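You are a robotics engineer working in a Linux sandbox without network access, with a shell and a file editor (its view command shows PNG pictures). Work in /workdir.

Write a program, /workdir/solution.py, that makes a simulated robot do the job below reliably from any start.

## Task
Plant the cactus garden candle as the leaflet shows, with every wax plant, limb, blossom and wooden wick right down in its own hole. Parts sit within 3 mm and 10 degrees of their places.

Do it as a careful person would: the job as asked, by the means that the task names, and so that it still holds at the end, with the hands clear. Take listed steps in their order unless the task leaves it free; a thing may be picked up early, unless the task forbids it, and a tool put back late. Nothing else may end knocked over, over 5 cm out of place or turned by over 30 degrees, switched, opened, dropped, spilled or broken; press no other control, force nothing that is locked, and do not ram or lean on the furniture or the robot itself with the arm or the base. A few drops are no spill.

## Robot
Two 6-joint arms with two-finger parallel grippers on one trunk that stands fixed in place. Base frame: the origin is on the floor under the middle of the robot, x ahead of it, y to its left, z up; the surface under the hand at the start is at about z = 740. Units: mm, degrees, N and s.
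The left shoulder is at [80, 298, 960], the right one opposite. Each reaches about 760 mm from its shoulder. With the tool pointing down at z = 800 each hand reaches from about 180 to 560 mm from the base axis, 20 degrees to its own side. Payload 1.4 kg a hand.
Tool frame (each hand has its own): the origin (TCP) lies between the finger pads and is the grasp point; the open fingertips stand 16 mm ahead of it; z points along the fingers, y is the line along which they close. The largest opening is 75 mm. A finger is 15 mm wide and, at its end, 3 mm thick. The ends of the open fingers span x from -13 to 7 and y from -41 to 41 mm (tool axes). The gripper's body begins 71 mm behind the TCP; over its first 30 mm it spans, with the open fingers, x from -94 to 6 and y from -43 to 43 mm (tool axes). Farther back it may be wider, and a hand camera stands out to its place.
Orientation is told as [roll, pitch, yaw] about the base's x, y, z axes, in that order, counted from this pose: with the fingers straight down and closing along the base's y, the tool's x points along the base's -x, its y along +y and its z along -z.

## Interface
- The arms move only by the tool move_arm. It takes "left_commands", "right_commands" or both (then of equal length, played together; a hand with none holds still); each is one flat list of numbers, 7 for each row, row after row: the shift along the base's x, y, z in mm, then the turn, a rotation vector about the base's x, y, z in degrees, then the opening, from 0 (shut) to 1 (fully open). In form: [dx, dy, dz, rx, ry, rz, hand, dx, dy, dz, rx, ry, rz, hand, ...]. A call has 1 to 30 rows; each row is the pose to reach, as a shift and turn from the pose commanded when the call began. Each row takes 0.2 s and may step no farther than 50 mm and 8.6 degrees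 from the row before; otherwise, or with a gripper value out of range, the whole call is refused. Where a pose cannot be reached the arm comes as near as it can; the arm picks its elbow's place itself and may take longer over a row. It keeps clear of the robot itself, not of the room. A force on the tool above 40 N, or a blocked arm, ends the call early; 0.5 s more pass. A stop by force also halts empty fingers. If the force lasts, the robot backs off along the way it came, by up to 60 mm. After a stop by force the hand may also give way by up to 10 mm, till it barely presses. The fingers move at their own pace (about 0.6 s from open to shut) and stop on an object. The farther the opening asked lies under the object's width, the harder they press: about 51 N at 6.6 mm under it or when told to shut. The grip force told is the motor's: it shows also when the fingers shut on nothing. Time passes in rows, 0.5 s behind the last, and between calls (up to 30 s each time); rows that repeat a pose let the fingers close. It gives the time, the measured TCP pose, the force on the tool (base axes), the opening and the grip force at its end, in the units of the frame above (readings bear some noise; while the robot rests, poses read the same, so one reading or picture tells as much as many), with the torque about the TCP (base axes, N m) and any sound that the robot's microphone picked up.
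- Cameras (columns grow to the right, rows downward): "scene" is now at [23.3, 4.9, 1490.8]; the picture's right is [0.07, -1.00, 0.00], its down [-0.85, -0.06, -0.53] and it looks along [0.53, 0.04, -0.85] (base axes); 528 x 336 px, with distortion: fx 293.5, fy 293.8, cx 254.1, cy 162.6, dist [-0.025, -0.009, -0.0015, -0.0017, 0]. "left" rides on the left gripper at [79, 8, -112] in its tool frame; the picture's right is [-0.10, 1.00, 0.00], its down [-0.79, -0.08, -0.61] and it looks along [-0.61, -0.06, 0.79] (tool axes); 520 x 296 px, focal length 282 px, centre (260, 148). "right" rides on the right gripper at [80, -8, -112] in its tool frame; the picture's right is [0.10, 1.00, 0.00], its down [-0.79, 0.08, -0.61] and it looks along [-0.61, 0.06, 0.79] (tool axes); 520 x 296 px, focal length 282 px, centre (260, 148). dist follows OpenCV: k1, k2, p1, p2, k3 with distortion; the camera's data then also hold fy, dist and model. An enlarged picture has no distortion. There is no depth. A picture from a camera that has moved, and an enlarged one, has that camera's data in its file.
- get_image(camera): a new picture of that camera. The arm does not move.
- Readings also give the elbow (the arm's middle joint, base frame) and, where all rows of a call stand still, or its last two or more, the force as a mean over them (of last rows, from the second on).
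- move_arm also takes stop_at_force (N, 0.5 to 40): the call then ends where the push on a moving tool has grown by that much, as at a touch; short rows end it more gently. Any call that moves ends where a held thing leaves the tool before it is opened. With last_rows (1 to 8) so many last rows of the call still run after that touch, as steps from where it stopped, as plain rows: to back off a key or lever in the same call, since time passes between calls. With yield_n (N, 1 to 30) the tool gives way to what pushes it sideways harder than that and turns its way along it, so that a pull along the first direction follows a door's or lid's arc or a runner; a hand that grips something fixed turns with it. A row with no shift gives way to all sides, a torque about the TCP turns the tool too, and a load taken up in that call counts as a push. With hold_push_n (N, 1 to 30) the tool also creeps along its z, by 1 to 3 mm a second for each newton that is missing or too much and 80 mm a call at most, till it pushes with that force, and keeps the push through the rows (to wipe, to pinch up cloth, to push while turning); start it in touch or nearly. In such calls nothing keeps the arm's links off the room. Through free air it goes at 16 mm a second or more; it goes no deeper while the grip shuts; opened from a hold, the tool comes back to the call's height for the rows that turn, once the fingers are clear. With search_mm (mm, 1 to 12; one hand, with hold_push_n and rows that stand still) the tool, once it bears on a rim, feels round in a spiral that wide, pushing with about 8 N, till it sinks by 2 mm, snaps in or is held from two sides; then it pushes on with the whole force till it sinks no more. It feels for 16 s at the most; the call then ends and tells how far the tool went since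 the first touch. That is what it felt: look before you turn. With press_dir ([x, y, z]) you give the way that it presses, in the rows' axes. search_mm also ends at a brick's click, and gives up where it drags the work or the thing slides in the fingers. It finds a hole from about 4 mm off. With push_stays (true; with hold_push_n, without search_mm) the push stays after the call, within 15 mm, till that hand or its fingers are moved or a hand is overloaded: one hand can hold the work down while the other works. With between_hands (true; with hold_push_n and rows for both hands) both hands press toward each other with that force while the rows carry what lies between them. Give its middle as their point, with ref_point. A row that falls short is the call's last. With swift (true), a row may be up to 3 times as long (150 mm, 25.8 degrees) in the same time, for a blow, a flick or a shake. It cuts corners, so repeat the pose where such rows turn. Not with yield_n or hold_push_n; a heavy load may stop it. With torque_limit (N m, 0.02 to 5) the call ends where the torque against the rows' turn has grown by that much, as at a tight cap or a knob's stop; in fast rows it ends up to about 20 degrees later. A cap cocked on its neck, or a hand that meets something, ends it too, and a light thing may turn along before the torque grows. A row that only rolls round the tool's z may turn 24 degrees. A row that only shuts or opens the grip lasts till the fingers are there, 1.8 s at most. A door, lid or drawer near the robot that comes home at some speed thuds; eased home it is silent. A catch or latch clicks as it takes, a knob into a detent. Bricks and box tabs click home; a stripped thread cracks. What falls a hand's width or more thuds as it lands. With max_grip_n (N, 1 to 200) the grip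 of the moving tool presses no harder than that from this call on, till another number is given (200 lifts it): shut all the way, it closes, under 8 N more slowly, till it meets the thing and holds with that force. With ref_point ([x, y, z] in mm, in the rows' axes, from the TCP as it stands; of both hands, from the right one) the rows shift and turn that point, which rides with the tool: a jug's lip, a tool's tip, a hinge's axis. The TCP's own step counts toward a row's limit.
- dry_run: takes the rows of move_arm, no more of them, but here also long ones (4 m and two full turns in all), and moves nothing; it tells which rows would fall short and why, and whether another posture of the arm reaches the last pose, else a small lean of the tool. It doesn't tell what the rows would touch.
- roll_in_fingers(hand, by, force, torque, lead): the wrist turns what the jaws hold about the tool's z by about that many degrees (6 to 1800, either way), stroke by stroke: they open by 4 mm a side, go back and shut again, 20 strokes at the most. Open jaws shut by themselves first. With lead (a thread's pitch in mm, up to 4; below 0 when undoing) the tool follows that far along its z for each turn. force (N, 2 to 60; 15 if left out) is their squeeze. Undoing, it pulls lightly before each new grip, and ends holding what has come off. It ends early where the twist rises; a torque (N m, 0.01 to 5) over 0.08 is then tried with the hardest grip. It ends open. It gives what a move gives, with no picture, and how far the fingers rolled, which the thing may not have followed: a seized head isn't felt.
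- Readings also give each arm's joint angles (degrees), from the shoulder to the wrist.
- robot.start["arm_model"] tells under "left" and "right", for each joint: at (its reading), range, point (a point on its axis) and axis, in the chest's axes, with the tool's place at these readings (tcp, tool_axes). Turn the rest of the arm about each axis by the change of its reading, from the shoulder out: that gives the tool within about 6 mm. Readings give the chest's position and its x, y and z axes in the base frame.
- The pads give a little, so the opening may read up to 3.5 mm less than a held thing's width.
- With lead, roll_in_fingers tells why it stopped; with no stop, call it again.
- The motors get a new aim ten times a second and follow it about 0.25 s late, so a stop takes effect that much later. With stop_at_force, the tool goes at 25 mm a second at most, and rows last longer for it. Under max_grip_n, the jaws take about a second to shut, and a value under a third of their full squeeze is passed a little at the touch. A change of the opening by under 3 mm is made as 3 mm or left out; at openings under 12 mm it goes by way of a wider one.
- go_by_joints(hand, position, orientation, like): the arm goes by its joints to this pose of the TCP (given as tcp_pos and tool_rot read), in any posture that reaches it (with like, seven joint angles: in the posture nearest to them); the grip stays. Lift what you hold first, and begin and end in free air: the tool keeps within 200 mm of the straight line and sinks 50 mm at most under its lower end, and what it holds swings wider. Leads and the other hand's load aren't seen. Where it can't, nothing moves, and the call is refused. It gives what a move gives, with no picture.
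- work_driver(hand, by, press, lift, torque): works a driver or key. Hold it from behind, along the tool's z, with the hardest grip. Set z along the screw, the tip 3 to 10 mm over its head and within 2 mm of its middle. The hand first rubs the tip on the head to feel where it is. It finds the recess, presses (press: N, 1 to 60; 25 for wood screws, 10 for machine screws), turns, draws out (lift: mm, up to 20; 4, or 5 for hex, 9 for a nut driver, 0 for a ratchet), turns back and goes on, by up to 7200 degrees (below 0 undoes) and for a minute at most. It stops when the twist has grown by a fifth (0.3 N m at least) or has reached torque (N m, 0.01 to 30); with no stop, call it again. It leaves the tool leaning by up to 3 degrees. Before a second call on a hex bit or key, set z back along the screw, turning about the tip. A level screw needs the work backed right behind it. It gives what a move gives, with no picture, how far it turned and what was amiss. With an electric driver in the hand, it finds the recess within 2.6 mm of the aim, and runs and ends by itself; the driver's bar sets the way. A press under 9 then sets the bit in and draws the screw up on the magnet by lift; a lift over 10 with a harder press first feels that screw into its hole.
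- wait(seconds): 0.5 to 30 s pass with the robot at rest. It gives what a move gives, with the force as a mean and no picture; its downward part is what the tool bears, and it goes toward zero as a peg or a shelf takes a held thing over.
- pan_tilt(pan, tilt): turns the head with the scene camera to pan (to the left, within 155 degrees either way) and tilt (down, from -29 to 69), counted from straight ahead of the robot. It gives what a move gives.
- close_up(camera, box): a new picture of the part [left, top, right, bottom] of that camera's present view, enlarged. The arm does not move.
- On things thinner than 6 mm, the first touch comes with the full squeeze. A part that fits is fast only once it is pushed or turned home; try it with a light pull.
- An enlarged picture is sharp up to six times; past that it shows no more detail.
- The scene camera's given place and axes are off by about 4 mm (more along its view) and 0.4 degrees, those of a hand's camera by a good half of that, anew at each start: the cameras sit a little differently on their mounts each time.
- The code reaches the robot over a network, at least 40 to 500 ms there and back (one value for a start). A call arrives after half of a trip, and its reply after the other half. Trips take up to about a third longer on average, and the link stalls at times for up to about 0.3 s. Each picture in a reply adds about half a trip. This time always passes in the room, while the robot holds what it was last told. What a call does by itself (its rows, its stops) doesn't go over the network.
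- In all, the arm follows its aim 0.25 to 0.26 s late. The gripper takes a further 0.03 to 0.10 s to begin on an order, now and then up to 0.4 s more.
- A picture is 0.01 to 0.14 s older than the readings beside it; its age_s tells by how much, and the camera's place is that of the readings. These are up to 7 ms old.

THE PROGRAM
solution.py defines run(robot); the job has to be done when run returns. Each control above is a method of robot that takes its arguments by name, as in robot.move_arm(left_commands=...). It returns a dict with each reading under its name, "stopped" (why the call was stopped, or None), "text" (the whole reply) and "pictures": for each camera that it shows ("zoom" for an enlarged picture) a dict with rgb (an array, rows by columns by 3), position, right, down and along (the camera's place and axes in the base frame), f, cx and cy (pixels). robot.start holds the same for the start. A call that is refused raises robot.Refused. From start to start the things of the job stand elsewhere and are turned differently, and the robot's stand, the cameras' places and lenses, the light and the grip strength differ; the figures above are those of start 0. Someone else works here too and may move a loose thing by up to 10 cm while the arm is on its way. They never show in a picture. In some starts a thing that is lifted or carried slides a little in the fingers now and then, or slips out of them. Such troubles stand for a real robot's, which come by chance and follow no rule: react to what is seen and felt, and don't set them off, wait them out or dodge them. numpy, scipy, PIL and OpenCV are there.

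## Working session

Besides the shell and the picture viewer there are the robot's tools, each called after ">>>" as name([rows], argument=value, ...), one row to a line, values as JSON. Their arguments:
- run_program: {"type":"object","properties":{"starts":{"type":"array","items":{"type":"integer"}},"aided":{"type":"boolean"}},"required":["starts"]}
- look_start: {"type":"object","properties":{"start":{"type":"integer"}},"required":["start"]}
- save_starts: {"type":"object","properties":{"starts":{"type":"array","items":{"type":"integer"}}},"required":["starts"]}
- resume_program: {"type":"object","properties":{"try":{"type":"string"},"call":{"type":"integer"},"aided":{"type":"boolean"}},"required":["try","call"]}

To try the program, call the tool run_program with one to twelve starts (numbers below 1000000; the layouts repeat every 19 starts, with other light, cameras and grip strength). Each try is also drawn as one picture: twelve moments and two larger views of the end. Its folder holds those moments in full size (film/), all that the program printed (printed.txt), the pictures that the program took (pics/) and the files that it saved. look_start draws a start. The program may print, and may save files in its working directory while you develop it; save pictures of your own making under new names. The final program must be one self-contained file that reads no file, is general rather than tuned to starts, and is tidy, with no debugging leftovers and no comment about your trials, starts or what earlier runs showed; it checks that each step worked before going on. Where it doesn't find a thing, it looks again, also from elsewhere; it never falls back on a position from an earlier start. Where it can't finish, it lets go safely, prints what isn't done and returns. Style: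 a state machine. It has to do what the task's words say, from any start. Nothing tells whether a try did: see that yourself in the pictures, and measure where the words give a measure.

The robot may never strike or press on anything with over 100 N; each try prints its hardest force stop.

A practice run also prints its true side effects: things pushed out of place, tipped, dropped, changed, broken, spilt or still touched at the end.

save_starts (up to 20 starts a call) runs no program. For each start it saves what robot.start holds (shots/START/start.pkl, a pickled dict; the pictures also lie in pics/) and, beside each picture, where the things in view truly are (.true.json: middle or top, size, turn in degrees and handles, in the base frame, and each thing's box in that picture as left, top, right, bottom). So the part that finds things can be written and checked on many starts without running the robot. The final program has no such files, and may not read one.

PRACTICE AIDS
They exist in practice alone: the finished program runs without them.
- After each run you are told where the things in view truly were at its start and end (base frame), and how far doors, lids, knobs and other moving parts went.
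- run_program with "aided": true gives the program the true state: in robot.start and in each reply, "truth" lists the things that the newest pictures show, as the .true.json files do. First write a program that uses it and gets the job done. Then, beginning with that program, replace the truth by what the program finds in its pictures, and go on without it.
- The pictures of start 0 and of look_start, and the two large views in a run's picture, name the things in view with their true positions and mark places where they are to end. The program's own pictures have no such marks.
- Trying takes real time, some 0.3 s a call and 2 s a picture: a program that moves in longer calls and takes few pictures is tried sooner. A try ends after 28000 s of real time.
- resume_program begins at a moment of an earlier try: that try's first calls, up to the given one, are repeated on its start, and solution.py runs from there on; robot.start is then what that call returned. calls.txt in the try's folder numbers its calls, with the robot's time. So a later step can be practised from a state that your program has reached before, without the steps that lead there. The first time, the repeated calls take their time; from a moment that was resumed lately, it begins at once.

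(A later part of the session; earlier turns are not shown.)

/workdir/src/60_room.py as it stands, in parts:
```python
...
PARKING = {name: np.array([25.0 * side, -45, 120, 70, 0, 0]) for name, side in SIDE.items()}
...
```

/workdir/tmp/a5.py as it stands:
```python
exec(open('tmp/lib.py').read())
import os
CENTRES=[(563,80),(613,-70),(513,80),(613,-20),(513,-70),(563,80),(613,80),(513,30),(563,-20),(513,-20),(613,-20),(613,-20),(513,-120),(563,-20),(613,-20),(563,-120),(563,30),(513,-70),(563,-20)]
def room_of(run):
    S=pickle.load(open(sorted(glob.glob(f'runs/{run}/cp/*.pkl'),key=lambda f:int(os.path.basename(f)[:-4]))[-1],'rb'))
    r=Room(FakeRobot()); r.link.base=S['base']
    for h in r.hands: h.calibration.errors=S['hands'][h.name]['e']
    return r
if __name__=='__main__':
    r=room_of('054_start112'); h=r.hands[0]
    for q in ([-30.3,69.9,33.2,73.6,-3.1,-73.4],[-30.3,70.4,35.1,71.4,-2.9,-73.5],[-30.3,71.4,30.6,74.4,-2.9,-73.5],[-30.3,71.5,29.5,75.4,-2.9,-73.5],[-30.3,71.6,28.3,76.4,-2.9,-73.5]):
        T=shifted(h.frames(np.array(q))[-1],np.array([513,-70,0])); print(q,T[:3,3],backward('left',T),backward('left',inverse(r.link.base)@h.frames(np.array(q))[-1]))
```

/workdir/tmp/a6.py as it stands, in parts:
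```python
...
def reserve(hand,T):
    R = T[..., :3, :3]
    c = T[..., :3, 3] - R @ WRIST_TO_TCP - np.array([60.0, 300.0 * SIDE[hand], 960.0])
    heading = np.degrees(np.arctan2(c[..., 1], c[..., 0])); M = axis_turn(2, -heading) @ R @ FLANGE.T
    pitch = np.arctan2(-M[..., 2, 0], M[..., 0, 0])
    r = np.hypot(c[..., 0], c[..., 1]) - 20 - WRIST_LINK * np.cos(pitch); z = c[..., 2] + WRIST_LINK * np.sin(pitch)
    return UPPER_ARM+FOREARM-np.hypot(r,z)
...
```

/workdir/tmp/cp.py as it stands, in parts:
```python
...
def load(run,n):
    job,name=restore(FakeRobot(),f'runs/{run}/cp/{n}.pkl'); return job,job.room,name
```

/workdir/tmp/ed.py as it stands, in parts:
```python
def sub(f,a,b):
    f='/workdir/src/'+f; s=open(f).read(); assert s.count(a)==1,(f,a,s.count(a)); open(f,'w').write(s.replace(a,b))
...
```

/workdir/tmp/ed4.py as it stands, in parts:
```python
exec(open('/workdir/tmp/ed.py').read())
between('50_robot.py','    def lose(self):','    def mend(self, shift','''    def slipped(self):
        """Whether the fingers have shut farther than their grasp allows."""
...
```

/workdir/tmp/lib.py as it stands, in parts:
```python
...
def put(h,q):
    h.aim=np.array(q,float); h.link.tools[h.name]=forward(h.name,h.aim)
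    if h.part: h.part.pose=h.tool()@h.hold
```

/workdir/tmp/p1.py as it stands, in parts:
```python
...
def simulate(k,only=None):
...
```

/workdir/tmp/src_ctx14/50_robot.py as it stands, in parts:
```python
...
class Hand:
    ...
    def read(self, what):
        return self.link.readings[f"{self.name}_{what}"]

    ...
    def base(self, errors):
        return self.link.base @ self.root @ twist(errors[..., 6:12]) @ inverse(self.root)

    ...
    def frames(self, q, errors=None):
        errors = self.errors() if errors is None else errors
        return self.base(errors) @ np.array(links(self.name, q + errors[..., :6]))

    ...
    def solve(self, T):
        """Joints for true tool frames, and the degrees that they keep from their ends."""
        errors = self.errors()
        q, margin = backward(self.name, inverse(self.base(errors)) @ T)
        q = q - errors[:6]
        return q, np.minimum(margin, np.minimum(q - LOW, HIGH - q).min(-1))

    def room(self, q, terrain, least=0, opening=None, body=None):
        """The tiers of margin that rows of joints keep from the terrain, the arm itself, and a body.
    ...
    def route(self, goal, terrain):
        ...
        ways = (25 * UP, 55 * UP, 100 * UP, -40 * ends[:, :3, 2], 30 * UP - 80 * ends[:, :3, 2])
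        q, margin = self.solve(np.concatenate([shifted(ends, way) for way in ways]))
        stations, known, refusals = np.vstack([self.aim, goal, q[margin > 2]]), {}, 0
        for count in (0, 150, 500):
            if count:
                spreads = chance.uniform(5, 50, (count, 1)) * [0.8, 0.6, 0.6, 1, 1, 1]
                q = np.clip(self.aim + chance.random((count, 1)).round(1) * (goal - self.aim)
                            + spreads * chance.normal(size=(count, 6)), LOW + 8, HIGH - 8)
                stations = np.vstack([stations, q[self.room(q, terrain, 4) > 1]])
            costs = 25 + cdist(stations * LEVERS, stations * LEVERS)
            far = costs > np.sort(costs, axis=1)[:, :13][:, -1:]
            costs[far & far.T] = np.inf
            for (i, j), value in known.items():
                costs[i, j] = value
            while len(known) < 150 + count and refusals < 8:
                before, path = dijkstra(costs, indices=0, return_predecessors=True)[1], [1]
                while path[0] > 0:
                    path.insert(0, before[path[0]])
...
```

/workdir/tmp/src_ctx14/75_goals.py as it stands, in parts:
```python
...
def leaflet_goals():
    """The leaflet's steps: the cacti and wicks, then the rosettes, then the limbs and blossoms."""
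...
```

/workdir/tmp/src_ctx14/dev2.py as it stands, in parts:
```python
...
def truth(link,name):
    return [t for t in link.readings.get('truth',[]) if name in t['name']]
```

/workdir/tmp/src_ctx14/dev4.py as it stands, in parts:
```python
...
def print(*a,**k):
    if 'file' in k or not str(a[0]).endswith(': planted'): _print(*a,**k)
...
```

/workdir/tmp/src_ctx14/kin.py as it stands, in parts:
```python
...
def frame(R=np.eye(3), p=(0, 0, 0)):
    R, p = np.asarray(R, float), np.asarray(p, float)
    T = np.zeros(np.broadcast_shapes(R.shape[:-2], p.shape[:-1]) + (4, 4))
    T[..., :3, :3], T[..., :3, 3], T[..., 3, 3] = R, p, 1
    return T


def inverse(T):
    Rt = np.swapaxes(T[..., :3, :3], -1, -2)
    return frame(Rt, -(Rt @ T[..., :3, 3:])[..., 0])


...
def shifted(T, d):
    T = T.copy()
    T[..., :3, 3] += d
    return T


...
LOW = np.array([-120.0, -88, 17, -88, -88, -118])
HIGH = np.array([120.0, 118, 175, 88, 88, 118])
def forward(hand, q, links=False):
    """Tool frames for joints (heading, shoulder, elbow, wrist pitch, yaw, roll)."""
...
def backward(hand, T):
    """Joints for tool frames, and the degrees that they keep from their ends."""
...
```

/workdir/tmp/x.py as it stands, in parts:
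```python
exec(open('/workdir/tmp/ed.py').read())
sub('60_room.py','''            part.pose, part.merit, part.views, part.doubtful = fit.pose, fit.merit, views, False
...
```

```bash
cd /workdir && export OMP_NUM_THREADS=1 && head -14 runs/063_start112/printed.txt | cut -c1-150; cat > tmp/a7.py <<'EOF'
exec(open('tmp/a6.py').read().split("rows=[]")[0])
r=room_of('054_start112'); h=r.hands[0]
for q in ([-30.3,71.5,29.5,75.4,-2.9,-73.5],[-30.3,71.6,28.3,76.4,-2.9,-73.5],[-14.3,69.9,26.9,71.5,-2.9,-73.5],[-14.3,70.3,25.3,72.8,-2.9,-73.5],[-14.3,70.8,23.4,74.2,-2.9,-73.5],[-14.3,69.4,30.6,76.4,-2.9,-0.5],[-14.3,69.5,29.5,77.4,-2.9,-0.5],[-14.3,69.6,28.3,78.4,-2.9,-0.5]):
    T=h.frames(np.array(q))[-1]; a=shifted(T,np.array([513,-70,0])); b=inverse(r.link.base)@T
    print(q,'read %.1f true %.1f est %.1f'%(reserve('left',forward('left',np.array(q))),reserve('left',a),reserve('left',b)),backward('left',a)[0])
D=np.load('tmp/D.npy'); m=(D[:,2]<30)
for n in sorted(set(D[:,0])):
    k=m&(D[:,0]==n); print(int(n),np.percentile(D[k,3]-D[k,2],[5,50,95]).round(0),np.median(D[k,4]-D[k,3]).round(0),'min',D[k,2:5].min(0).round(0),end=' | ')
EOF
python tmp/a7.py; cat tmp/p1.py
```

```text
heading
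[-14.3  69.3  33.3  73.8  -2.9 -73.5] [-0.1  0.3 -1.   0.4  0.   0.3] [-7.8, 1.6, -0.2] [0.0, -0.02, -0.02]
[-14.3  69.3  32.5  74.6  -2.9 -73.5] [-0.1  0.7 -1.9  0.8  0.1  0.3] [-7.7, 1.3, -0.1] [0.01, -0.06, 0.0]
[-14.3  69.3  31.6  75.5  -2.9 -73.5] [ 0.   0.9 -2.5  0.3  0.1  0.3] [-4.5, 1.4, -0.4] [-0.01, -0.08, 0.02]
[-14.3  69.4  30.6  76.4  -2.9 -73.5] [ 0.   0.9 -2.1 -0.9  0.1  0.2] [5.2, -1.2, 0.1] [-0.04, -0.12, 0.04]
[-14.3  69.5  29.5  77.4  -2.9 -73.5] [-0.1  0.5 -1.1 -2.2  0.1  0.2] [-2.9, 0.6, -1.4] [-0.06, -0.2, 0.0]
[-14.3  69.6  28.3  78.4  -2.9 -73.5] [ 0.   0.5 -0.8 -3.   0.1  0.2] [-8.3, 2.0, -0.8] [-0.08, -0.31, 0.04]
[-14.3  69.9  26.9  79.5  -2.9 -73.5] [-0.1 -0.1  0.7 -4.2  0.1  0.2] [-3.2, 0.7, -0.2] [-0.05, -0.29, -0.02]
[-14.3  70.3  25.3  80.8  -2.9 -73.5] [-0.1 -0.5  1.1 -8.   0.1  0.2] [-14.5, 3.3, -3.8] [-0.15, -0.61, -0.02]
[-14.3  70.8  23.4  82.2  -2.9 -73.5] [-0.  -0.7  6.3 -9.9  0.1  0.3] [-30.5, 7.6, -6.9] [-0.17, -0.65, 0.0]
the left arm did not get through: stopped in row 1 (left hand): the force on the tool passed its limit at 40 N (the readings are from after the stop);
[-14.3  71.6  20.9  83.8  -2.9 -73.5] [ -0.2   0.9   9.3 -13.2   0.2   0.2] [6.7, -1.4, -0.5] [0.03, 0.03, -0.01]
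heading, wrist less
[-14.3  69.3  33.3  65.8  -2.9 -73.5] [-0.1 -0.1 -0.1  0.2  0.  -0.3] [-6.4, 2.3, -1.2] [-0.01, -0.05, 0.01]
[-30.3, 71.5, 29.5, 75.4, -2.9, -73.5] read 4.9 true -8.4 est -15.7 [-30.56  79.61  13.76  86.94  -0.3  -70.82]
[-30.3, 71.6, 28.3, 76.4, -2.9, -73.5] read 4.1 true -9.1 est -16.3 [-30.56  79.14  13.76  87.31  -0.31 -70.82]
[-14.3, 69.9, 26.9, 71.5, -2.9, -73.5] read 3.4 true -10.4 est -16.8 [-14.97  76.87  13.76  81.62  -0.45 -71.26]
[-14.3, 70.3, 25.3, 72.8, -2.9, -73.5] read 2.6 true -11.1 est -17.6 [-14.97  76.5   13.76  82.09  -0.45 -71.26]
[-14.3, 70.8, 23.4, 74.2, -2.9, -73.5] read 1.8 true -11.9 est -18.3 [-14.97  76.08  13.76  82.51  -0.45 -71.26]
[-14.3, 69.4, 30.6, 76.4, -2.9, -0.5] read 5.6 true -8.4 est -14.8 [-14.97  78.14  13.76  88.44  -0.44   1.76]
[-14.3, 69.5, 29.5, 77.4, -2.9, -0.5] read 4.9 true -9.0 est -15.5 [-14.97  77.72  13.76  88.87  -0.44   1.76]
[-14.3, 69.6, 28.3, 78.4, -2.9, -0.5] read 4.1 true -9.7 est -16.1 [-14.97  77.24  13.76  89.24  -0.44   1.77]
0 [-5. -4. -0.] -6.0 min [13.  9.  0.] | 1 [2. 2. 5.] 2.0 min [10. 12. 14.] | 2 [-15.  -9.  -7.] -5.0 min [ 6. -2. -7.] | 3 [-10.  -8.  -1.] -1.0 min [ 8.  1. -0.] | 4 [-13.   1.   2.] 2.0 min [13. -1.  2.] | 5 [ 0.  6. 10.] -0.0 min [10. 11. 11.] | 6 [-2.  5.  6.] 5.0 min [11. 15. 18.] | 7 [-12.  -9.  -5.] -4.0 min [12.  2. -1.] | 8 [2. 4. 4.] 5.0 min [ 1.  4. 11.] | 9 [-14.  -8.  -1.] -1.0 min [ 4. -9. -9.] | 10 [-10.  -9.  -1.] 5.0 min [ 7. -3.  3.] | 11 [2. 3. 4.] -2.0 min [6. 8. 6.] | 12 [-13.   1.   1.] -5.0 min [12.  2. -1.] | 13 [-15. -12. -10.] -2.0 min [12.  0. -4.] | 14 [-11.  -7.  -2.] -3.0 min [ 9.  1. -4.] | 15 [-2.  1.  5.] 4.0 min [14. 14. 17.] | 16 [1. 2. 5.] -1.0 min [7. 9. 7.] | 17 [ 3.  9. 11.] 1.0 min [1. 4. 3.] | 18 [-14.  -9.  -8.] 1.0 min [ 5.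 -5. -4.] | 19 [ 0.  8. 10.] 1.0 min [ 1.  9. 10.] | 20 [-2.  5.  6.] 1.0 min [13. 12. 14.] | 21 [-14.  -8.  -5.] 8.0 min [ 6. -4.  0.] | 22 [-14. -10.  -6.] -6.0 min [13.  2. -4.] | 23 [-6. -3.  0.] -2.0 min [ 6. -0. -6.] | 24 [4. 4. 5.] 2.0 min [1. 5. 6.] | 25 [-14. -10.  -3.] -4.0 min [  1.  -6. -14.] | 26 [-10.  -2.  -1.] -4.0 min [  1.  -9. -10.] | exec(open('tmp/lib.py').read())
def runof(k): return sorted(glob.glob(f'runs/02[234]_start{k}/state.pkl'))[-1].split('/')[1]
def lean(T): return np.degrees(np.arccos(-T[2,2]))
def simulate(k,only=None):
    room=stateroom(runof(k)); goals=leaflet_goals(); out=[]
    for goal in goals:
        t=time.process_time(); cands=[p for p in room.parts if str(p)==goal.name and all(g.part is not p for g in goals)]; kind=cands[0].kind; P=goal.poses()[0][0]
        if only and not re.search(only,goal.name): part=cands[0]; part.pose=P; goal.part=part; continue
        ways=[(Planner(room,p,goal.poses(),0).from_rest(),p) for p in cands]
        way,part=min(ways,key=lambda e:e[0].cost); txt=''
        if way.hand is None:
            txt='RESCUE '; way,part=min([(Planner(room,p,goal.poses(),0).rescue(),p) for p in cands],key=lambda e:e[0].cost)
        txt+='%.1f '%way.cost; cost=way.cost
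        for n in range(6):
            if way.hand is None: txt+='FAIL'; cost=99; break
            h=way.hand
            if h.part is None: txt+='%s%.0f/w%.0f'%(h.name[0].upper(),lean(part.pose@way.grasp),way.width)
            if way.target is not None:
                h.part=None; part.pose=way.target; txt+='>%.0f'%lean(part.pose@way.grasp)
                if apart(part.pose,P)[0]<3:
                    if SYMMETRY[part.kind]==2 and apart(part.pose,P)[1]>90: txt+=' flipped'
                    break
                txt+=' seat(%d,%d) '%tuple(part.pose[:2,3]); way=Planner(room,part,goal.poses(),0).from_rest()
            else:
                h.part=None; o=h.other; o.part=part; o.hold=inverse(way.next_grasp); o.width=way.next_width; part.pose=h.frames(way.meeting)[-1]@inverse(way.grasp)
                txt+=' PASS w%.0f'%o.width; way=Planner(room,part,goal.poses(),0).from_hand(o,way.next_grasp)
        for h in room.hands: h.part=None
        part.pose=P; goal.part=part
        if cost>LIMIT: out.append(f"{goal.name.split(' ',1)[1] if 'ros' not in goal.name and 'bloss' not in goal.name else goal.name.split()[0]}: {txt} [{time.process_time()-t:.0f}s]")
    print(k,int(room.link.base[0,3]),'; '.join(out),flush=True)
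LIMIT=8
if __name__=='__main__':
    for k in sys.argv[2:]: simulate(int(k),sys.argv[1])
    import resource; print('mem',resource.getrusage(0).ru_maxrss/1000)
```

```bash
cd /workdir && export OMP_NUM_THREADS=1 && cat > tmp/p9.py <<'EOF'
src=open('tmp/p1.py').read().split("if __name__")[0]
src=src.replace("goals=leaflet_goals(); out=[]","goals=leaflet_goals(); out=[]; worsen(room,k)")
exec(src)
CENTRES=[(563,80),(613,-70),(513,80),(613,-20),(513,-70),(563,80),(613,80),(513,30),(563,-20),(513,-20),(613,-20),(613,-20),(513,-120),(563,-20),(613,-20),(563,-120),(563,30),(513,-70),(563,-20)]
def worsen(room,k):
    e=np.array([-0.57,0.44,-0.07,4.01,2.68,2.22,19.47,-8.3,-2.01,-0.33,-0.34,-0.14,-0.26,-0.4,0.09,-0.22,-0.01,0.33])
    m=np.array([-1,1,1,1,-1,-1,1,-1,1,-1,1,-1,1,-1,1,-1,1,-1])
    room.link.base=frame(p=[-CENTRES[k][0]-5.6,-CENTRES[k][1],0])
    for h in room.hands: h.calibration.errors=e*(m if h.name=='right' else 1); put(h,PARKING[h.name])
LIMIT=6
for k in sys.argv[2:]: simulate(int(k),sys.argv[1])
EOF
(timeout 560 python tmp/p9.py . 1 6 > tmp/p9_old_a.txt &  timeout 560 python tmp/p9.py . 3 15 > tmp/p9_old_b.txt; wait); cat tmp/p9_old_?.txt
python - <<'EOF'
exec(open('/workdir/tmp/ed.py').read())
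sub('50_robot.py','''        """Joints for true tool frames, and the degrees that they keep from their ends."""
        errors = self.errors()
        q, margin = backward(self.name, inverse(self.base(errors)) @ T)
        q = q - errors[:6]
        return q, np.minimum(margin, np.minimum(q - LOW, HIGH - q).min(-1))
''','''        """Joints for true tool frames, and the degrees that they keep from their ends, both as read and in truth."""
        errors = self.errors()
        q, margin = backward(self.name, inverse(self.base(errors)) @ T)
        q, true_margin = q - errors[:6], backward(self.name, inverse(self.link.base) @ T)[1]
        return q, np.min([margin, true_margin + 3, np.minimum(q - LOW, HIGH - q).min(-1)], axis=0)
''')
sub('50_robot.py','''                stations = np.vstack([stations, q[self.room(q, terrain, 4) > 1]])
''','''                good = (self.room(q, terrain, 4) > 1) & (self.solve(self.frames(q)[-1])[1] > 2)
                stations = np.vstack([stations, q[good]])
''')
EOF
```

```text
1 -618 trunk: 7.6 L13/w53 PASS w25>45 [3s]; large pad: 10.8 R31/w14 PASS w14 PASS w48>30 [3s]; small barrel: 6.2 L20/w37 PASS w37>38 [3s]; small pad: 18.5 L46/w24 PASS w10 PASS w24>76 [11s]; yellow: 13.5 R0/w22>0 seat(-150,-200) L60/w22>60 [1s]
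6 -618 trunk: 7.6 L13/w53 PASS w25>60 [1s]; large pad: 10.8 R38/w14 PASS w14 PASS w48>45 [4s]; purple: 6.4 R38/w31>38 seat(-55,-200) L45/w31>45 [1s]; blue: 9.4 L24/w31>22 seat(-150,200) L30/w31>30 [0s]; small pad: 6.9 L1/w10>nan seat(-55,275) L47/w24>47 [1s]; pink: 10.6 L1/w22 PASS w22>67 [1s]
3 -618 large barrel: 8.6 L54/w50 PASS w50>53 [2s]; trunk: RESCUE 11.9 L32/w53 PASS w25>53 [6s]; large pad: 10.6 R31/w14 PASS w14 PASS w48>53 [3s]; small barrel: RESCUE 15.2 L61/w37>68 [2s]; small pad: 9.3 L1/w10>0 seat(-55,200) L54/w24>54 [2s]; small pad: 7.1 L8/w10>8 seat(-55,200) R54/w24>54 [0s]
15 -568 large barrel: RESCUE 14.8 L42/w50>51 seat(-150,-200) R30/w50>30 [4s]; trunk: 6.6 L20/w25 PASS w25>30 [2s]; large pad: 10.5 R16/w14 PASS w14 PASS w48>22 [3s]; small pad: 15.2 L0/w10>0 seat(-55,200) R54/w24>54 [5s]<string>:3: RuntimeWarning: invalid value encountered in arccos
```

```bash
cd /workdir && export OMP_NUM_THREADS=1 && (timeout 570 python tmp/p9.py . 1 6 > tmp/p9_new_a.txt &  timeout 570 python tmp/p9.py . 3 15 > tmp/p9_new_b.txt; wait); cat tmp/p9_new_?.txt
```

```text
1 -618 trunk: 7.8 L14/w25 PASS w25>53 [3s]; large pad: 10.6 R53/w14 PASS w14 PASS w48>53 [4s]; small pad: 18.5 R46/w24 PASS w10 PASS w24>61 [9s]; small pad: 7.2 L30/w10>30 seat(-55,200) R47/w24>47 [0s]; yellow: 13.6 R0/w22>0 seat(-150,-200) L60/w22>60 [1s]
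6 -618 trunk: 8.3 L13/w53 PASS w25>67 [1s]; large pad: 10.8 R38/w14 PASS w14 PASS w48>53 [3s]; purple: 6.8 R45/w31>45 seat(-55,-200) L45/w31>45 [1s]; blue: 9.4 L24/w31>22 seat(-150,200) L30/w31>30 [1s]; small pad: 7.0 L1/w10>0 seat(-55,200) L47/w24>47 [0s]; small pad: 17.7 L46/w24 PASS w10 PASS w24>76 [4s]; pink: 12.1 L8/w22 PASS w22>75 [1s]
3 -618 large barrel: 11.0 L54/w50 PASS w50>60 [2s]; trunk: RESCUE 12.5 L39/w53 PASS w25>53 [6s]; large pad: 10.6 R38/w14 PASS w14 PASS w48>53 [4s]; small barrel: RESCUE 25.6 L61/w37>71 [5s]; small pad: 11.2 L0/w10>0 seat(-55,275) L61/w24>61 [2s]
15 -568 large barrel: RESCUE 16.5 L44/w50>50 seat(-150,200) R38/w50>38 [4s]; trunk: 6.7 L19/w25 PASS w25>38 [2s]; large pad: 10.6 R23/w14 PASS w14 PASS w48>22 [3s]; small pad: 18.3 R40/w24 PASS w10 PASS w24>68 [10s]
```

```bash
cd /workdir && export OMP_NUM_THREADS=1 && sh build.sh && python tmp/unused.py; sh build.sh src/dev3.py src/dev4.py tmp/e.py
```

```text
unused top run
undefined []
2599 lines; long: []
[(1258, '"""Joints for true tool frames, and the degrees that they keep from their ends, both as read and in truth."""'), (2324, 'print(f"{self.part or \'Getting ready\'}: {trouble}")'), (2329, 'print(f"Not done: the {goal.name} is not planted.")'), (2453, 'print(f"{self.part}: planted")')]
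```

>>> run_program(starts=[110,112,115,117,120,124,125,128])

```text
start 110: the program ran to its end; ended at 1880 s after 1504 calls; force stops 0; side effects: none; picture: runs/064_start110/film.png
truly, at the start (base frame, mm): large barrel cactus middle [753.0, 126.0, 763.0], turned 128.0 degrees; tall cactus trunk middle [392.0, 255.0, 765.0], turned -84.0 degrees; small barrel cactus middle [603.0, 230.0, 772.0], turned -90.0 degrees; large cactus pad middle [603.0, -320.0, 785.0], turned 0.0 degrees; cactus arm middle [476.0, -365.0, 769.0], turned 63.0 degrees; cactus arm middle [616.0, -516.0, 769.0], turned 29.0 degrees; small cactus pad middle [508.0, 75.0, 774.0], turned -90.0 degrees; small cactus pad middle [508.0, 150.0, 774.0], turned -90.0 degrees; pink blossom middle [556.0, 176.0, 760.0], turned -21.0 degrees; yellow blossom middle [456.0, -277.0, 760.0], turned 135.0 degrees; orange blossom middle [548.0, -387.0, 760.0], turned 111.0 degrees; purple rosette middle [673.0, -494.0, 754.0], turned 148.0 degrees; green rosette middle [555.0, 286.0, 753.0], turned -16.0 degrees; red rosette middle [466.0, 173.0, 763.0], turned -161.0 degrees; blue rosette middle [337.0, 46.0, 753.0], turned 15.0 degrees; white rosette middle [378.0, -381.0, 762.0], turned 174.0 degrees
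truly, at the end (base frame, mm): large barrel cactus middle [589.0, -22.0, 797.0], turned -36.0 degrees; tall cactus trunk middle [593.0, -115.0, 822.0], turned -88.0 degrees; small barrel cactus middle [531.0, -100.0, 792.0], turned -118.0 degrees; large cactus pad middle [593.0, -214.0, 805.0], turned -88.0 degrees; cactus arm middle [592.0, -83.0, 836.0], turned 53.0 degrees; cactus arm middle [594.0, -147.0, 848.0], turned -84.0 degrees; small cactus pad middle [593.0, -196.0, 847.0], turned 91.0 degrees; small cactus pad middle [594.0, -232.0, 847.0], turned -86.0 degrees; pink blossom middle [590.0, -22.0, 823.0], turned -34.0 degrees; yellow blossom middle [593.0, -115.0, 872.0], turned 129.0 degrees; orange blossom middle [531.0, -100.0, 813.0], turned 160.0 degrees; purple rosette middle [529.0, -8.0, 788.0], turned 176.0 degrees; green rosette middle [529.0, -52.0, 787.0], turned -56.0 degrees; red rosette middle [529.0, -148.0, 788.0], turned 169.0 degrees; blue rosette middle [529.0, -191.0, 787.0], turned 35.0 degrees; white rosette middle [529.0, -234.0, 787.0], turned 144.0 degrees
red rose insert it has not gone into its hole @ 840
green arm pick the fingers have not closed on it @ 1003
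planted 18 missing [] real 2508 cpu 190 mem 481

start 112: the program ran to its end; ended at 1663 s after 1305 calls; force stops 0; side effects: none; picture: runs/064_start112/film.png
truly, at the start (base frame, mm): large barrel cactus middle [541.0, 158.0, 771.0], turned 21.0 degrees; tall cactus trunk middle [553.0, 205.0, 802.0], turned 0.0 degrees; small barrel cactus middle [508.0, 260.0, 767.0], turned 130.0 degrees; large cactus pad middle [553.0, -270.0, 785.0], turned 0.0 degrees; cactus arm middle [603.0, -113.0, 769.0], turned -10.0 degrees; cactus arm middle [594.0, -305.0, 769.0], turned 12.0 degrees; small cactus pad middle [458.0, 125.0, 774.0], turned -90.0 degrees; small cactus pad middle [458.0, 200.0, 774.0], turned -90.0 degrees; pink blossom middle [418.0, 260.0, 760.0], turned -25.0 degrees; yellow blossom middle [410.0, -226.0, 760.0], turned 126.0 degrees; orange blossom middle [402.0, -328.0, 760.0], turned 176.0 degrees; purple rosette middle [341.0, -210.0, 763.0], turned 81.0 degrees; green rosette middle [457.0, 336.0, 753.0], turned 132.0 degrees; red rosette middle [287.0, 7.0, 754.0], turned 41.0 degrees; blue rosette middle [295.0, 278.0, 762.0], turned -65.0 degrees; white rosette middle [317.0, -96.0, 762.0], turned -5.0 degrees
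truly, at the end (base frame, mm): large barrel cactus middle [539.0, 28.0, 797.0], turned -73.0 degrees; tall cactus trunk middle [543.0, -65.0, 822.0], turned -91.0 degrees; small barrel cactus middle [481.0, -50.0, 792.0], turned 106.0 degrees; large cactus pad middle [543.0, -164.0, 805.0], turned -90.0 degrees; cactus arm middle [542.0, -97.0, 848.0], turned 16.0 degrees; cactus arm middle [544.0, -33.0, 836.0], turned -8.0 degrees; small cactus pad middle [543.0, -146.0, 847.0], turned 90.0 degrees; small cactus pad middle [543.0, -182.0, 847.0], turned -90.0 degrees; pink blossom middle [539.0, 28.0, 823.0], turned -35.0 degrees; yellow blossom middle [543.0, -65.0, 872.0], turned 140.0 degrees; orange blossom middle [481.0, -50.0, 813.0], turned -137.0 degrees; purple rosette middle [479.0, 42.0, 788.0], turned 105.0 degrees; green rosette middle [479.0, -2.0, 787.0], turned -179.0 degrees; red rosette middle [479.0, -98.0, 788.0], turned 18.0 degrees; blue rosette middle [479.0, -141.0, 787.0], turned -115.0 degrees; white rosette middle [479.0, -184.0, 787.0], turned -95.0 degrees
green arm pick it is not seen before the fingers @ 834
planted 18 missing [] real 2222 cpu 149 mem 473

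start 115: the program ran to its end; ended at 2012 s after 1557 calls; force stops 0; side effects: none; picture: runs/064_start115/film.png
truly, at the start (base frame, mm): large barrel cactus middle [619.0, 114.0, 772.0], turned 89.0 degrees; tall cactus trunk middle [621.0, 225.0, 764.0], turned 0.0 degrees; small barrel cactus middle [590.0, 402.0, 759.0], turned 138.0 degrees; large cactus pad middle [653.0, -270.0, 785.0], turned 0.0 degrees; cactus arm middle [397.0, -313.0, 769.0], turned -82.0 degrees; cactus arm middle [603.0, -378.0, 769.0], turned -171.0 degrees; small cactus pad middle [558.0, 125.0, 774.0], turned -90.0 degrees; small cactus pad middle [558.0, 200.0, 774.0], turned -90.0 degrees; pink blossom middle [508.0, 231.0, 760.0], turned -109.0 degrees; yellow blossom middle [558.0, -270.0, 765.0], turned -90.0 degrees; orange blossom middle [519.0, -350.0, 760.0], turned 123.0 degrees; purple rosette middle [476.0, -218.0, 763.0], turned -139.0 degrees; green rosette middle [469.0, -71.0, 762.0], turned -157.0 degrees; red rosette middle [470.0, 315.0, 763.0], turned -23.0 degrees; blue rosette middle [458.0, 88.0, 762.0], turned -88.0 degrees; white rosette middle [493.0, 33.0, 762.0], turned -71.0 degrees
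truly, at the end (base frame, mm): large barrel cactus middle [639.0, 28.0, 797.0], turned 77.0 degrees; tall cactus trunk middle [643.0, -65.0, 822.0], turned -90.0 degrees; small barrel cactus middle [581.0, -50.0, 792.0], turned 17.0 degrees; large cactus pad middle [643.0, -164.0, 805.0], turned -89.0 degrees; cactus arm middle [643.0, -33.0, 836.0], turned -98.0 degrees; cactus arm middle [643.0, -97.0, 848.0], turned -146.0 degrees; small cactus pad middle [643.0, -146.0, 847.0], turned 91.0 degrees; small cactus pad middle [643.0, -182.0, 847.0], turned -89.0 degrees; pink blossom middle [639.0, 27.0, 823.0], turned -131.0 degrees; yellow blossom middle [643.0, -65.0, 872.0], turned -152.0 degrees; orange blossom middle [581.0, -50.0, 813.0], turned 155.0 degrees; purple rosette middle [579.0, 42.0, 788.0], turned -118.0 degrees; green rosette middle [579.0, -2.0, 787.0], turned 137.0 degrees; red rosette middle [579.0, -98.0, 788.0], turned -1.0 degrees; blue rosette middle [579.0, -141.0, 787.0], turned -117.0 degrees; white rosette middle [579.0, -184.0, 787.0], turned -65.0 degrees
yellow blossom release the right arm did not get through: stopped in row 3 (right hand): the held thing left the  @ 1335
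planted 18 missing [] real 2706 cpu 182 mem 443

start 117: the program ran to its end; ended at 1820 s after 1421 calls; force stops 0; side effects: none; picture: runs/064_start117/film.png
truly, at the start (base frame, mm): large barrel cactus middle [760.0, 214.0, 763.0], turned 135.0 degrees; tall cactus trunk middle [560.0, 292.0, 763.0], turned 51.0 degrees; small barrel cactus middle [798.0, 313.0, 756.0], turned -163.0 degrees; large cactus pad middle [653.0, -220.0, 785.0], turned 0.0 degrees; cactus arm middle [500.0, -359.0, 769.0], turned -113.0 degrees; cactus arm middle [490.0, -150.0, 769.0], turned 168.0 degrees; small cactus pad middle [558.0, 175.0, 774.0], turned -90.0 degrees; small cactus pad middle [558.0, 250.0, 774.0], turned -90.0 degrees; pink blossom middle [525.0, 249.0, 760.0], turned -128.0 degrees; yellow blossom middle [601.0, -209.0, 760.0], turned -59.0 degrees; purple rosette middle [415.0, -199.0, 763.0], turned 35.0 degrees; green rosette middle [702.0, 388.0, 753.0], turned 60.0 degrees; red rosette middle [394.0, 170.0, 763.0], turned -71.0 degrees; blue rosette middle [555.0, 376.0, 762.0], turned 178.0 degrees; white rosette middle [396.0, 38.0, 762.0], turned 111.0 degrees; wooden wick middle [463.0, -295.0, 769.0], turned -90.0 degrees
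truly, at the end (base frame, mm): large barrel cactus middle [640.0, 78.0, 797.0], turned -11.0 degrees; tall cactus trunk middle [643.0, -15.0, 822.0], turned -90.0 degrees; small barrel cactus middle [581.0, 0.0, 792.0], turned 76.0 degrees; large cactus pad middle [643.0, -114.0, 805.0], turned -89.0 degrees; cactus arm middle [643.0, -47.0, 848.0], turned -74.0 degrees; cactus arm middle [643.0, 17.0, 836.0], turned 154.0 degrees; small cactus pad middle [643.0, -132.0, 847.0], turned -89.0 degrees; small cactus pad middle [643.0, -96.0, 847.0], turned 90.0 degrees; pink blossom middle [639.0, 78.0, 823.0], turned -138.0 degrees; yellow blossom middle [644.0, -14.0, 872.0], turned -43.0 degrees; orange blossom middle [581.0, 0.0, 813.0], turned 87.0 degrees; purple rosette middle [580.0, 92.0, 788.0], turned 58.0 degrees; green rosette middle [579.0, 48.0, 787.0], turned 13.0 degrees; red rosette middle [579.0, -48.0, 788.0], turned -97.0 degrees; blue rosette middle [579.0, -90.0, 787.0], turned 146.0 degrees; white rosette middle [579.0, -134.0, 787.0], turned 110.0 degrees
planted 18 missing [] real 2354 cpu 190 mem 479

start 120: the program ran to its end; ended at 2666 s after 1549 calls; force stops 0; side effects: none; picture: runs/064_start120/film.png
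truly, at the start (base frame, mm): large barrel cactus middle [653.0, 280.0, 777.0], turned -90.0 degrees; tall cactus trunk middle [436.0, 389.0, 765.0], turned -61.0 degrees; small barrel cactus middle [588.0, 411.0, 767.0], turned 107.0 degrees; large cactus pad middle [653.0, -120.0, 785.0], turned 0.0 degrees; cactus arm middle [484.0, -163.0, 769.0], turned -142.0 degrees; cactus arm middle [436.0, -100.0, 769.0], turned -159.0 degrees; small cactus pad middle [558.0, 275.0, 774.0], turned -90.0 degrees; small cactus pad middle [558.0, 350.0, 774.0], turned -90.0 degrees; pink blossom middle [509.0, 457.0, 760.0], turned 21.0 degrees; yellow blossom middle [495.0, -34.0, 760.0], turned -38.0 degrees; orange blossom middle [504.0, -212.0, 760.0], turned -66.0 degrees; purple rosette middle [703.0, -298.0, 763.0], turned 67.0 degrees; green rosette middle [394.0, 199.0, 762.0], turned 27.0 degrees; red rosette middle [486.0, 220.0, 763.0], turned -141.0 degrees; blue rosette middle [484.0, 457.0, 760.0], turned -173.0 degrees; white rosette middle [398.0, -259.0, 762.0], turned -142.0 degrees
truly, at the end (base frame, mm): large barrel cactus middle [638.0, 178.0, 797.0], turned -99.0 degrees; tall cactus trunk middle [643.0, 85.0, 822.0], turned -88.0 degrees; small barrel cactus middle [581.0, 100.0, 792.0], turned 88.0 degrees; large cactus pad middle [643.0, -13.0, 805.0], turned -89.0 degrees; cactus arm middle [644.0, 53.0, 848.0], turned -136.0 degrees; cactus arm middle [642.0, 117.0, 836.0], turned -157.0 degrees; small cactus pad middle [643.0, 5.0, 847.0], turned 91.0 degrees; small cactus pad middle [643.0, -32.0, 847.0], turned -89.0 degrees; yellow blossom middle [643.0, 85.0, 872.0], turned -20.0 degrees; orange blossom middle [581.0, 100.0, 813.0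], turned -50.0 degrees; purple rosette middle [578.0, 192.0, 788.0], turned 134.0 degrees; green rosette middle [579.0, 148.0, 787.0], turned 26.0 degrees; red rosette middle [578.0, 52.0, 788.0], turned -130.0 degrees; blue rosette middle [579.0, 10.0, 787.0], turned 144.0 degrees; white rosette middle [579.0, -33.0, 787.0], turned -118.0 degrees; wooden wick middle [615.0, 33.0, 789.0], turned -90.0 degrees
lime small pad insert the left arm does not reach there @ 1206
lime small pad line_up the left arm does not reach there @ 1210
lime small pad line_up the left arm does not reach there @ 1215
lime small pad line_up the left arm does not reach there @ 1220
planted 18 missing [] real 3091 cpu 179 mem 457

start 124: the program ran to its end; ended at 1776 s after 1399 calls; force stops 0; side effects: none; picture: runs/064_start124/film.png
truly, at the start (base frame, mm): large barrel cactus middle [653.0, 180.0, 777.0], turned -90.0 degrees; tall cactus trunk middle [698.0, 252.0, 762.0], turned -52.0 degrees; small barrel cactus middle [662.0, 387.0, 758.0], turned 106.0 degrees; large cactus pad middle [653.0, -220.0, 785.0], turned 0.0 degrees; cactus arm middle [560.0, -409.0, 757.0], turned 180.0 degrees; cactus arm middle [513.0, -118.0, 769.0], turned 5.0 degrees; small cactus pad middle [558.0, 175.0, 774.0], turned -90.0 degrees; small cactus pad middle [558.0, 250.0, 774.0], turned -90.0 degrees; pink blossom middle [512.0, 323.0, 760.0], turned 10.0 degrees; orange blossom middle [558.0, -295.0, 765.0], turned -90.0 degrees; purple rosette middle [384.0, -182.0, 754.0], turned -155.0 degrees; green rosette middle [429.0, 216.0, 762.0], turned -56.0 degrees; red rosette middle [439.0, -33.0, 763.0], turned -4.0 degrees; blue rosette middle [589.0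, 331.0, 762.0], turned -81.0 degrees; white rosette middle [400.0, -273.0, 762.0], turned 19.0 degrees; wooden wick middle [463.0, -370.0, 769.0], turned -90.0 degrees
truly, at the end (base frame, mm): large barrel cactus middle [638.0, 78.0, 797.0], turned -98.0 degrees; tall cactus trunk middle [643.0, -15.0, 822.0], turned -91.0 degrees; small barrel cactus middle [580.0, 0.0, 792.0], turned 60.0 degrees; large cactus pad middle [643.0, -114.0, 805.0], turned -88.0 degrees; cactus arm middle [642.0, -47.0, 848.0], turned -71.0 degrees; cactus arm middle [643.0, 17.0, 836.0], turned 20.0 degrees; small cactus pad middle [644.0, -132.0, 847.0], turned -88.0 degrees; small cactus pad middle [642.0, -96.0, 847.0], turned 92.0 degrees; pink blossom middle [638.0, 78.0, 823.0], turned -7.0 degrees; yellow blossom middle [643.0, -15.0, 872.0], turned 70.0 degrees; orange blossom middle [580.0, 1.0, 813.0], turned -135.0 degrees; purple rosette middle [578.0, 92.0, 788.0], turned -119.0 degrees; green rosette middle [578.0, 48.0, 787.0], turned -74.0 degrees; red rosette middle [579.0, -48.0, 788.0], turned -56.0 degrees; blue rosette middle [579.0, -91.0, 787.0], turned -114.0 degrees; white rosette middle [579.0, -134.0, 787.0], turned -23.0 degrees
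red rose pick it is not seen before the fingers @ 703
planted 18 missing [] real 2311 cpu 175 mem 456

start 125: the program ran to its end; ended at 1969 s after 1577 calls; force stops 0; side effects: none; picture: runs/064_start125/film.png
truly, at the start (base frame, mm): large barrel cactus middle [608.0, 178.0, 772.0], turned 89.0 degrees; tall cactus trunk middle [398.0, 337.0, 762.0], turned 94.0 degrees; small barrel cactus middle [706.0, 352.0, 767.0], turned 98.0 degrees; large cactus pad middle [653.0, -220.0, 785.0], turned 0.0 degrees; cactus arm middle [389.0, -145.0, 760.0], turned 73.0 degrees; cactus arm middle [499.0, -188.0, 769.0], turned 148.0 degrees; small cactus pad middle [558.0, 175.0, 774.0], turned -90.0 degrees; small cactus pad middle [558.0, 250.0, 774.0], turned -90.0 degrees; pink blossom middle [575.0, 366.0, 760.0], turned 93.0 degrees; orange blossom middle [527.0, -310.0, 760.0], turned -40.0 degrees; purple rosette middle [399.0, -382.0, 763.0], turned 168.0 degrees; green rosette middle [405.0, 170.0, 762.0], turned -64.0 degrees; red rosette middle [419.0, 78.0, 763.0], turned -123.0 degrees; blue rosette middle [586.0, 326.0, 762.0], turned -91.0 degrees; white rosette middle [427.0, -220.0, 762.0], turned -120.0 degrees; wooden wick middle [463.0, -295.0, 769.0], turned -90.0 degrees
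truly, at the end (base frame, mm): large barrel cactus middle [639.0, 78.0, 797.0], turned 68.0 degrees; tall cactus trunk middle [643.0, -15.0, 822.0], turned -91.0 degrees; small barrel cactus middle [581.0, 1.0, 792.0], turned 96.0 degrees; large cactus pad middle [643.0, -114.0, 805.0], turned 91.0 degrees; cactus arm middle [643.0, -47.0, 848.0], turned 70.0 degrees; cactus arm middle [643.0, 17.0, 836.0], turned 154.0 degrees; small cactus pad middle [643.0, -132.0, 847.0], turned -88.0 degrees; small cactus pad middle [643.0, -95.0, 847.0], turned 91.0 degrees; pink blossom middle [639.0, 78.0, 823.0], turned 93.0 degrees; yellow blossom middle [643.0, -14.0, 872.0], turned 48.0 degrees; orange blossom middle [581.0, 0.0, 813.0], turned 4.0 degrees; purple rosette middle [579.0, 93.0, 788.0], turned -134.0 degrees; green rosette middle [579.0, 48.0, 787.0], turned -64.0 degrees; red rosette middle [579.0, -48.0, 788.0], turned -135.0 degrees; blue rosette middle [579.0, -90.0, 787.0], turned -118.0 degrees; white rosette middle [579.0, -134.0, 787.0], turned -82.0 degrees
blue plump rosette pick it is not seen before the fingers @ 934
planted 18 missing [] real 2484 cpu 194 mem 450

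start 128: the program ran to its end; ended at 1904 s after 1455 calls; force stops 0; side effects: none; picture: runs/064_start128/film.png
truly, at the start (base frame, mm): large barrel cactus middle [683.0, 195.0, 771.0], turned -112.0 degrees; tall cactus trunk middle [442.0, 220.0, 764.0], turned 78.0 degrees; small barrel cactus middle [620.0, 330.0, 767.0], turned -165.0 degrees; large cactus pad middle [653.0, -220.0, 785.0], turned 0.0 degrees; cactus arm middle [598.0, -381.0, 769.0], turned 75.0 degrees; cactus arm middle [604.0, -294.0, 757.0], turned 88.0 degrees; small cactus pad middle [558.0, 175.0, 774.0], turned -90.0 degrees; small cactus pad middle [558.0, 250.0, 774.0], turned -90.0 degrees; pink blossom middle [565.0, 384.0, 751.0], turned -154.0 degrees; purple rosette middle [418.0, -140.0, 763.0], turned -150.0 degrees; green rosette middle [488.0, 26.0, 762.0], turned -40.0 degrees; red rosette middle [554.0, 283.0, 763.0], turned -114.0 degrees; blue rosette middle [498.0, 371.0, 762.0], turned 17.0 degrees; white rosette middle [474.0, -76.0, 762.0], turned -87.0 degrees; wooden wick middle [463.0, -370.0, 769.0], turned -90.0 degrees
truly, at the end (base frame, mm): large barrel cactus middle [639.0, 78.0, 797.0], turned -122.0 degrees; tall cactus trunk middle [643.0, -15.0, 822.0], turned -91.0 degrees; small barrel cactus middle [581.0, 0.0, 792.0], turned 165.0 degrees; large cactus pad middle [643.0, -114.0, 805.0], turned -90.0 degrees; cactus arm middle [644.0, 17.0, 836.0], turned 44.0 degrees; cactus arm middle [642.0, -47.0, 848.0], turned 141.0 degrees; small cactus pad middle [643.0, -132.0, 847.0], turned -90.0 degrees; small cactus pad middle [643.0, -96.0, 847.0], turned 90.0 degrees; yellow blossom middle [643.0, -15.0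, 872.0], turned 89.0 degrees; orange blossom middle [582.0, 0.0, 813.0], turned -44.0 degrees; purple rosette middle [579.0, 92.0, 788.0], turned -131.0 degrees; green rosette middle [579.0, 48.0, 787.0], turned -36.0 degrees; red rosette middle [579.0, -48.0, 788.0], turned 137.0 degrees; blue rosette middle [579.0, -91.0, 787.0], turned -2.0 degrees; white rosette middle [579.0, -134.0, 787.0], turned -58.0 degrees; wooden wick middle [615.0, -68.0, 789.0], turned -90.0 degrees
white pale rosette pick it is not seen before the fingers @ 857
planted 18 missing [] real 2404 cpu 179 mem 450
```

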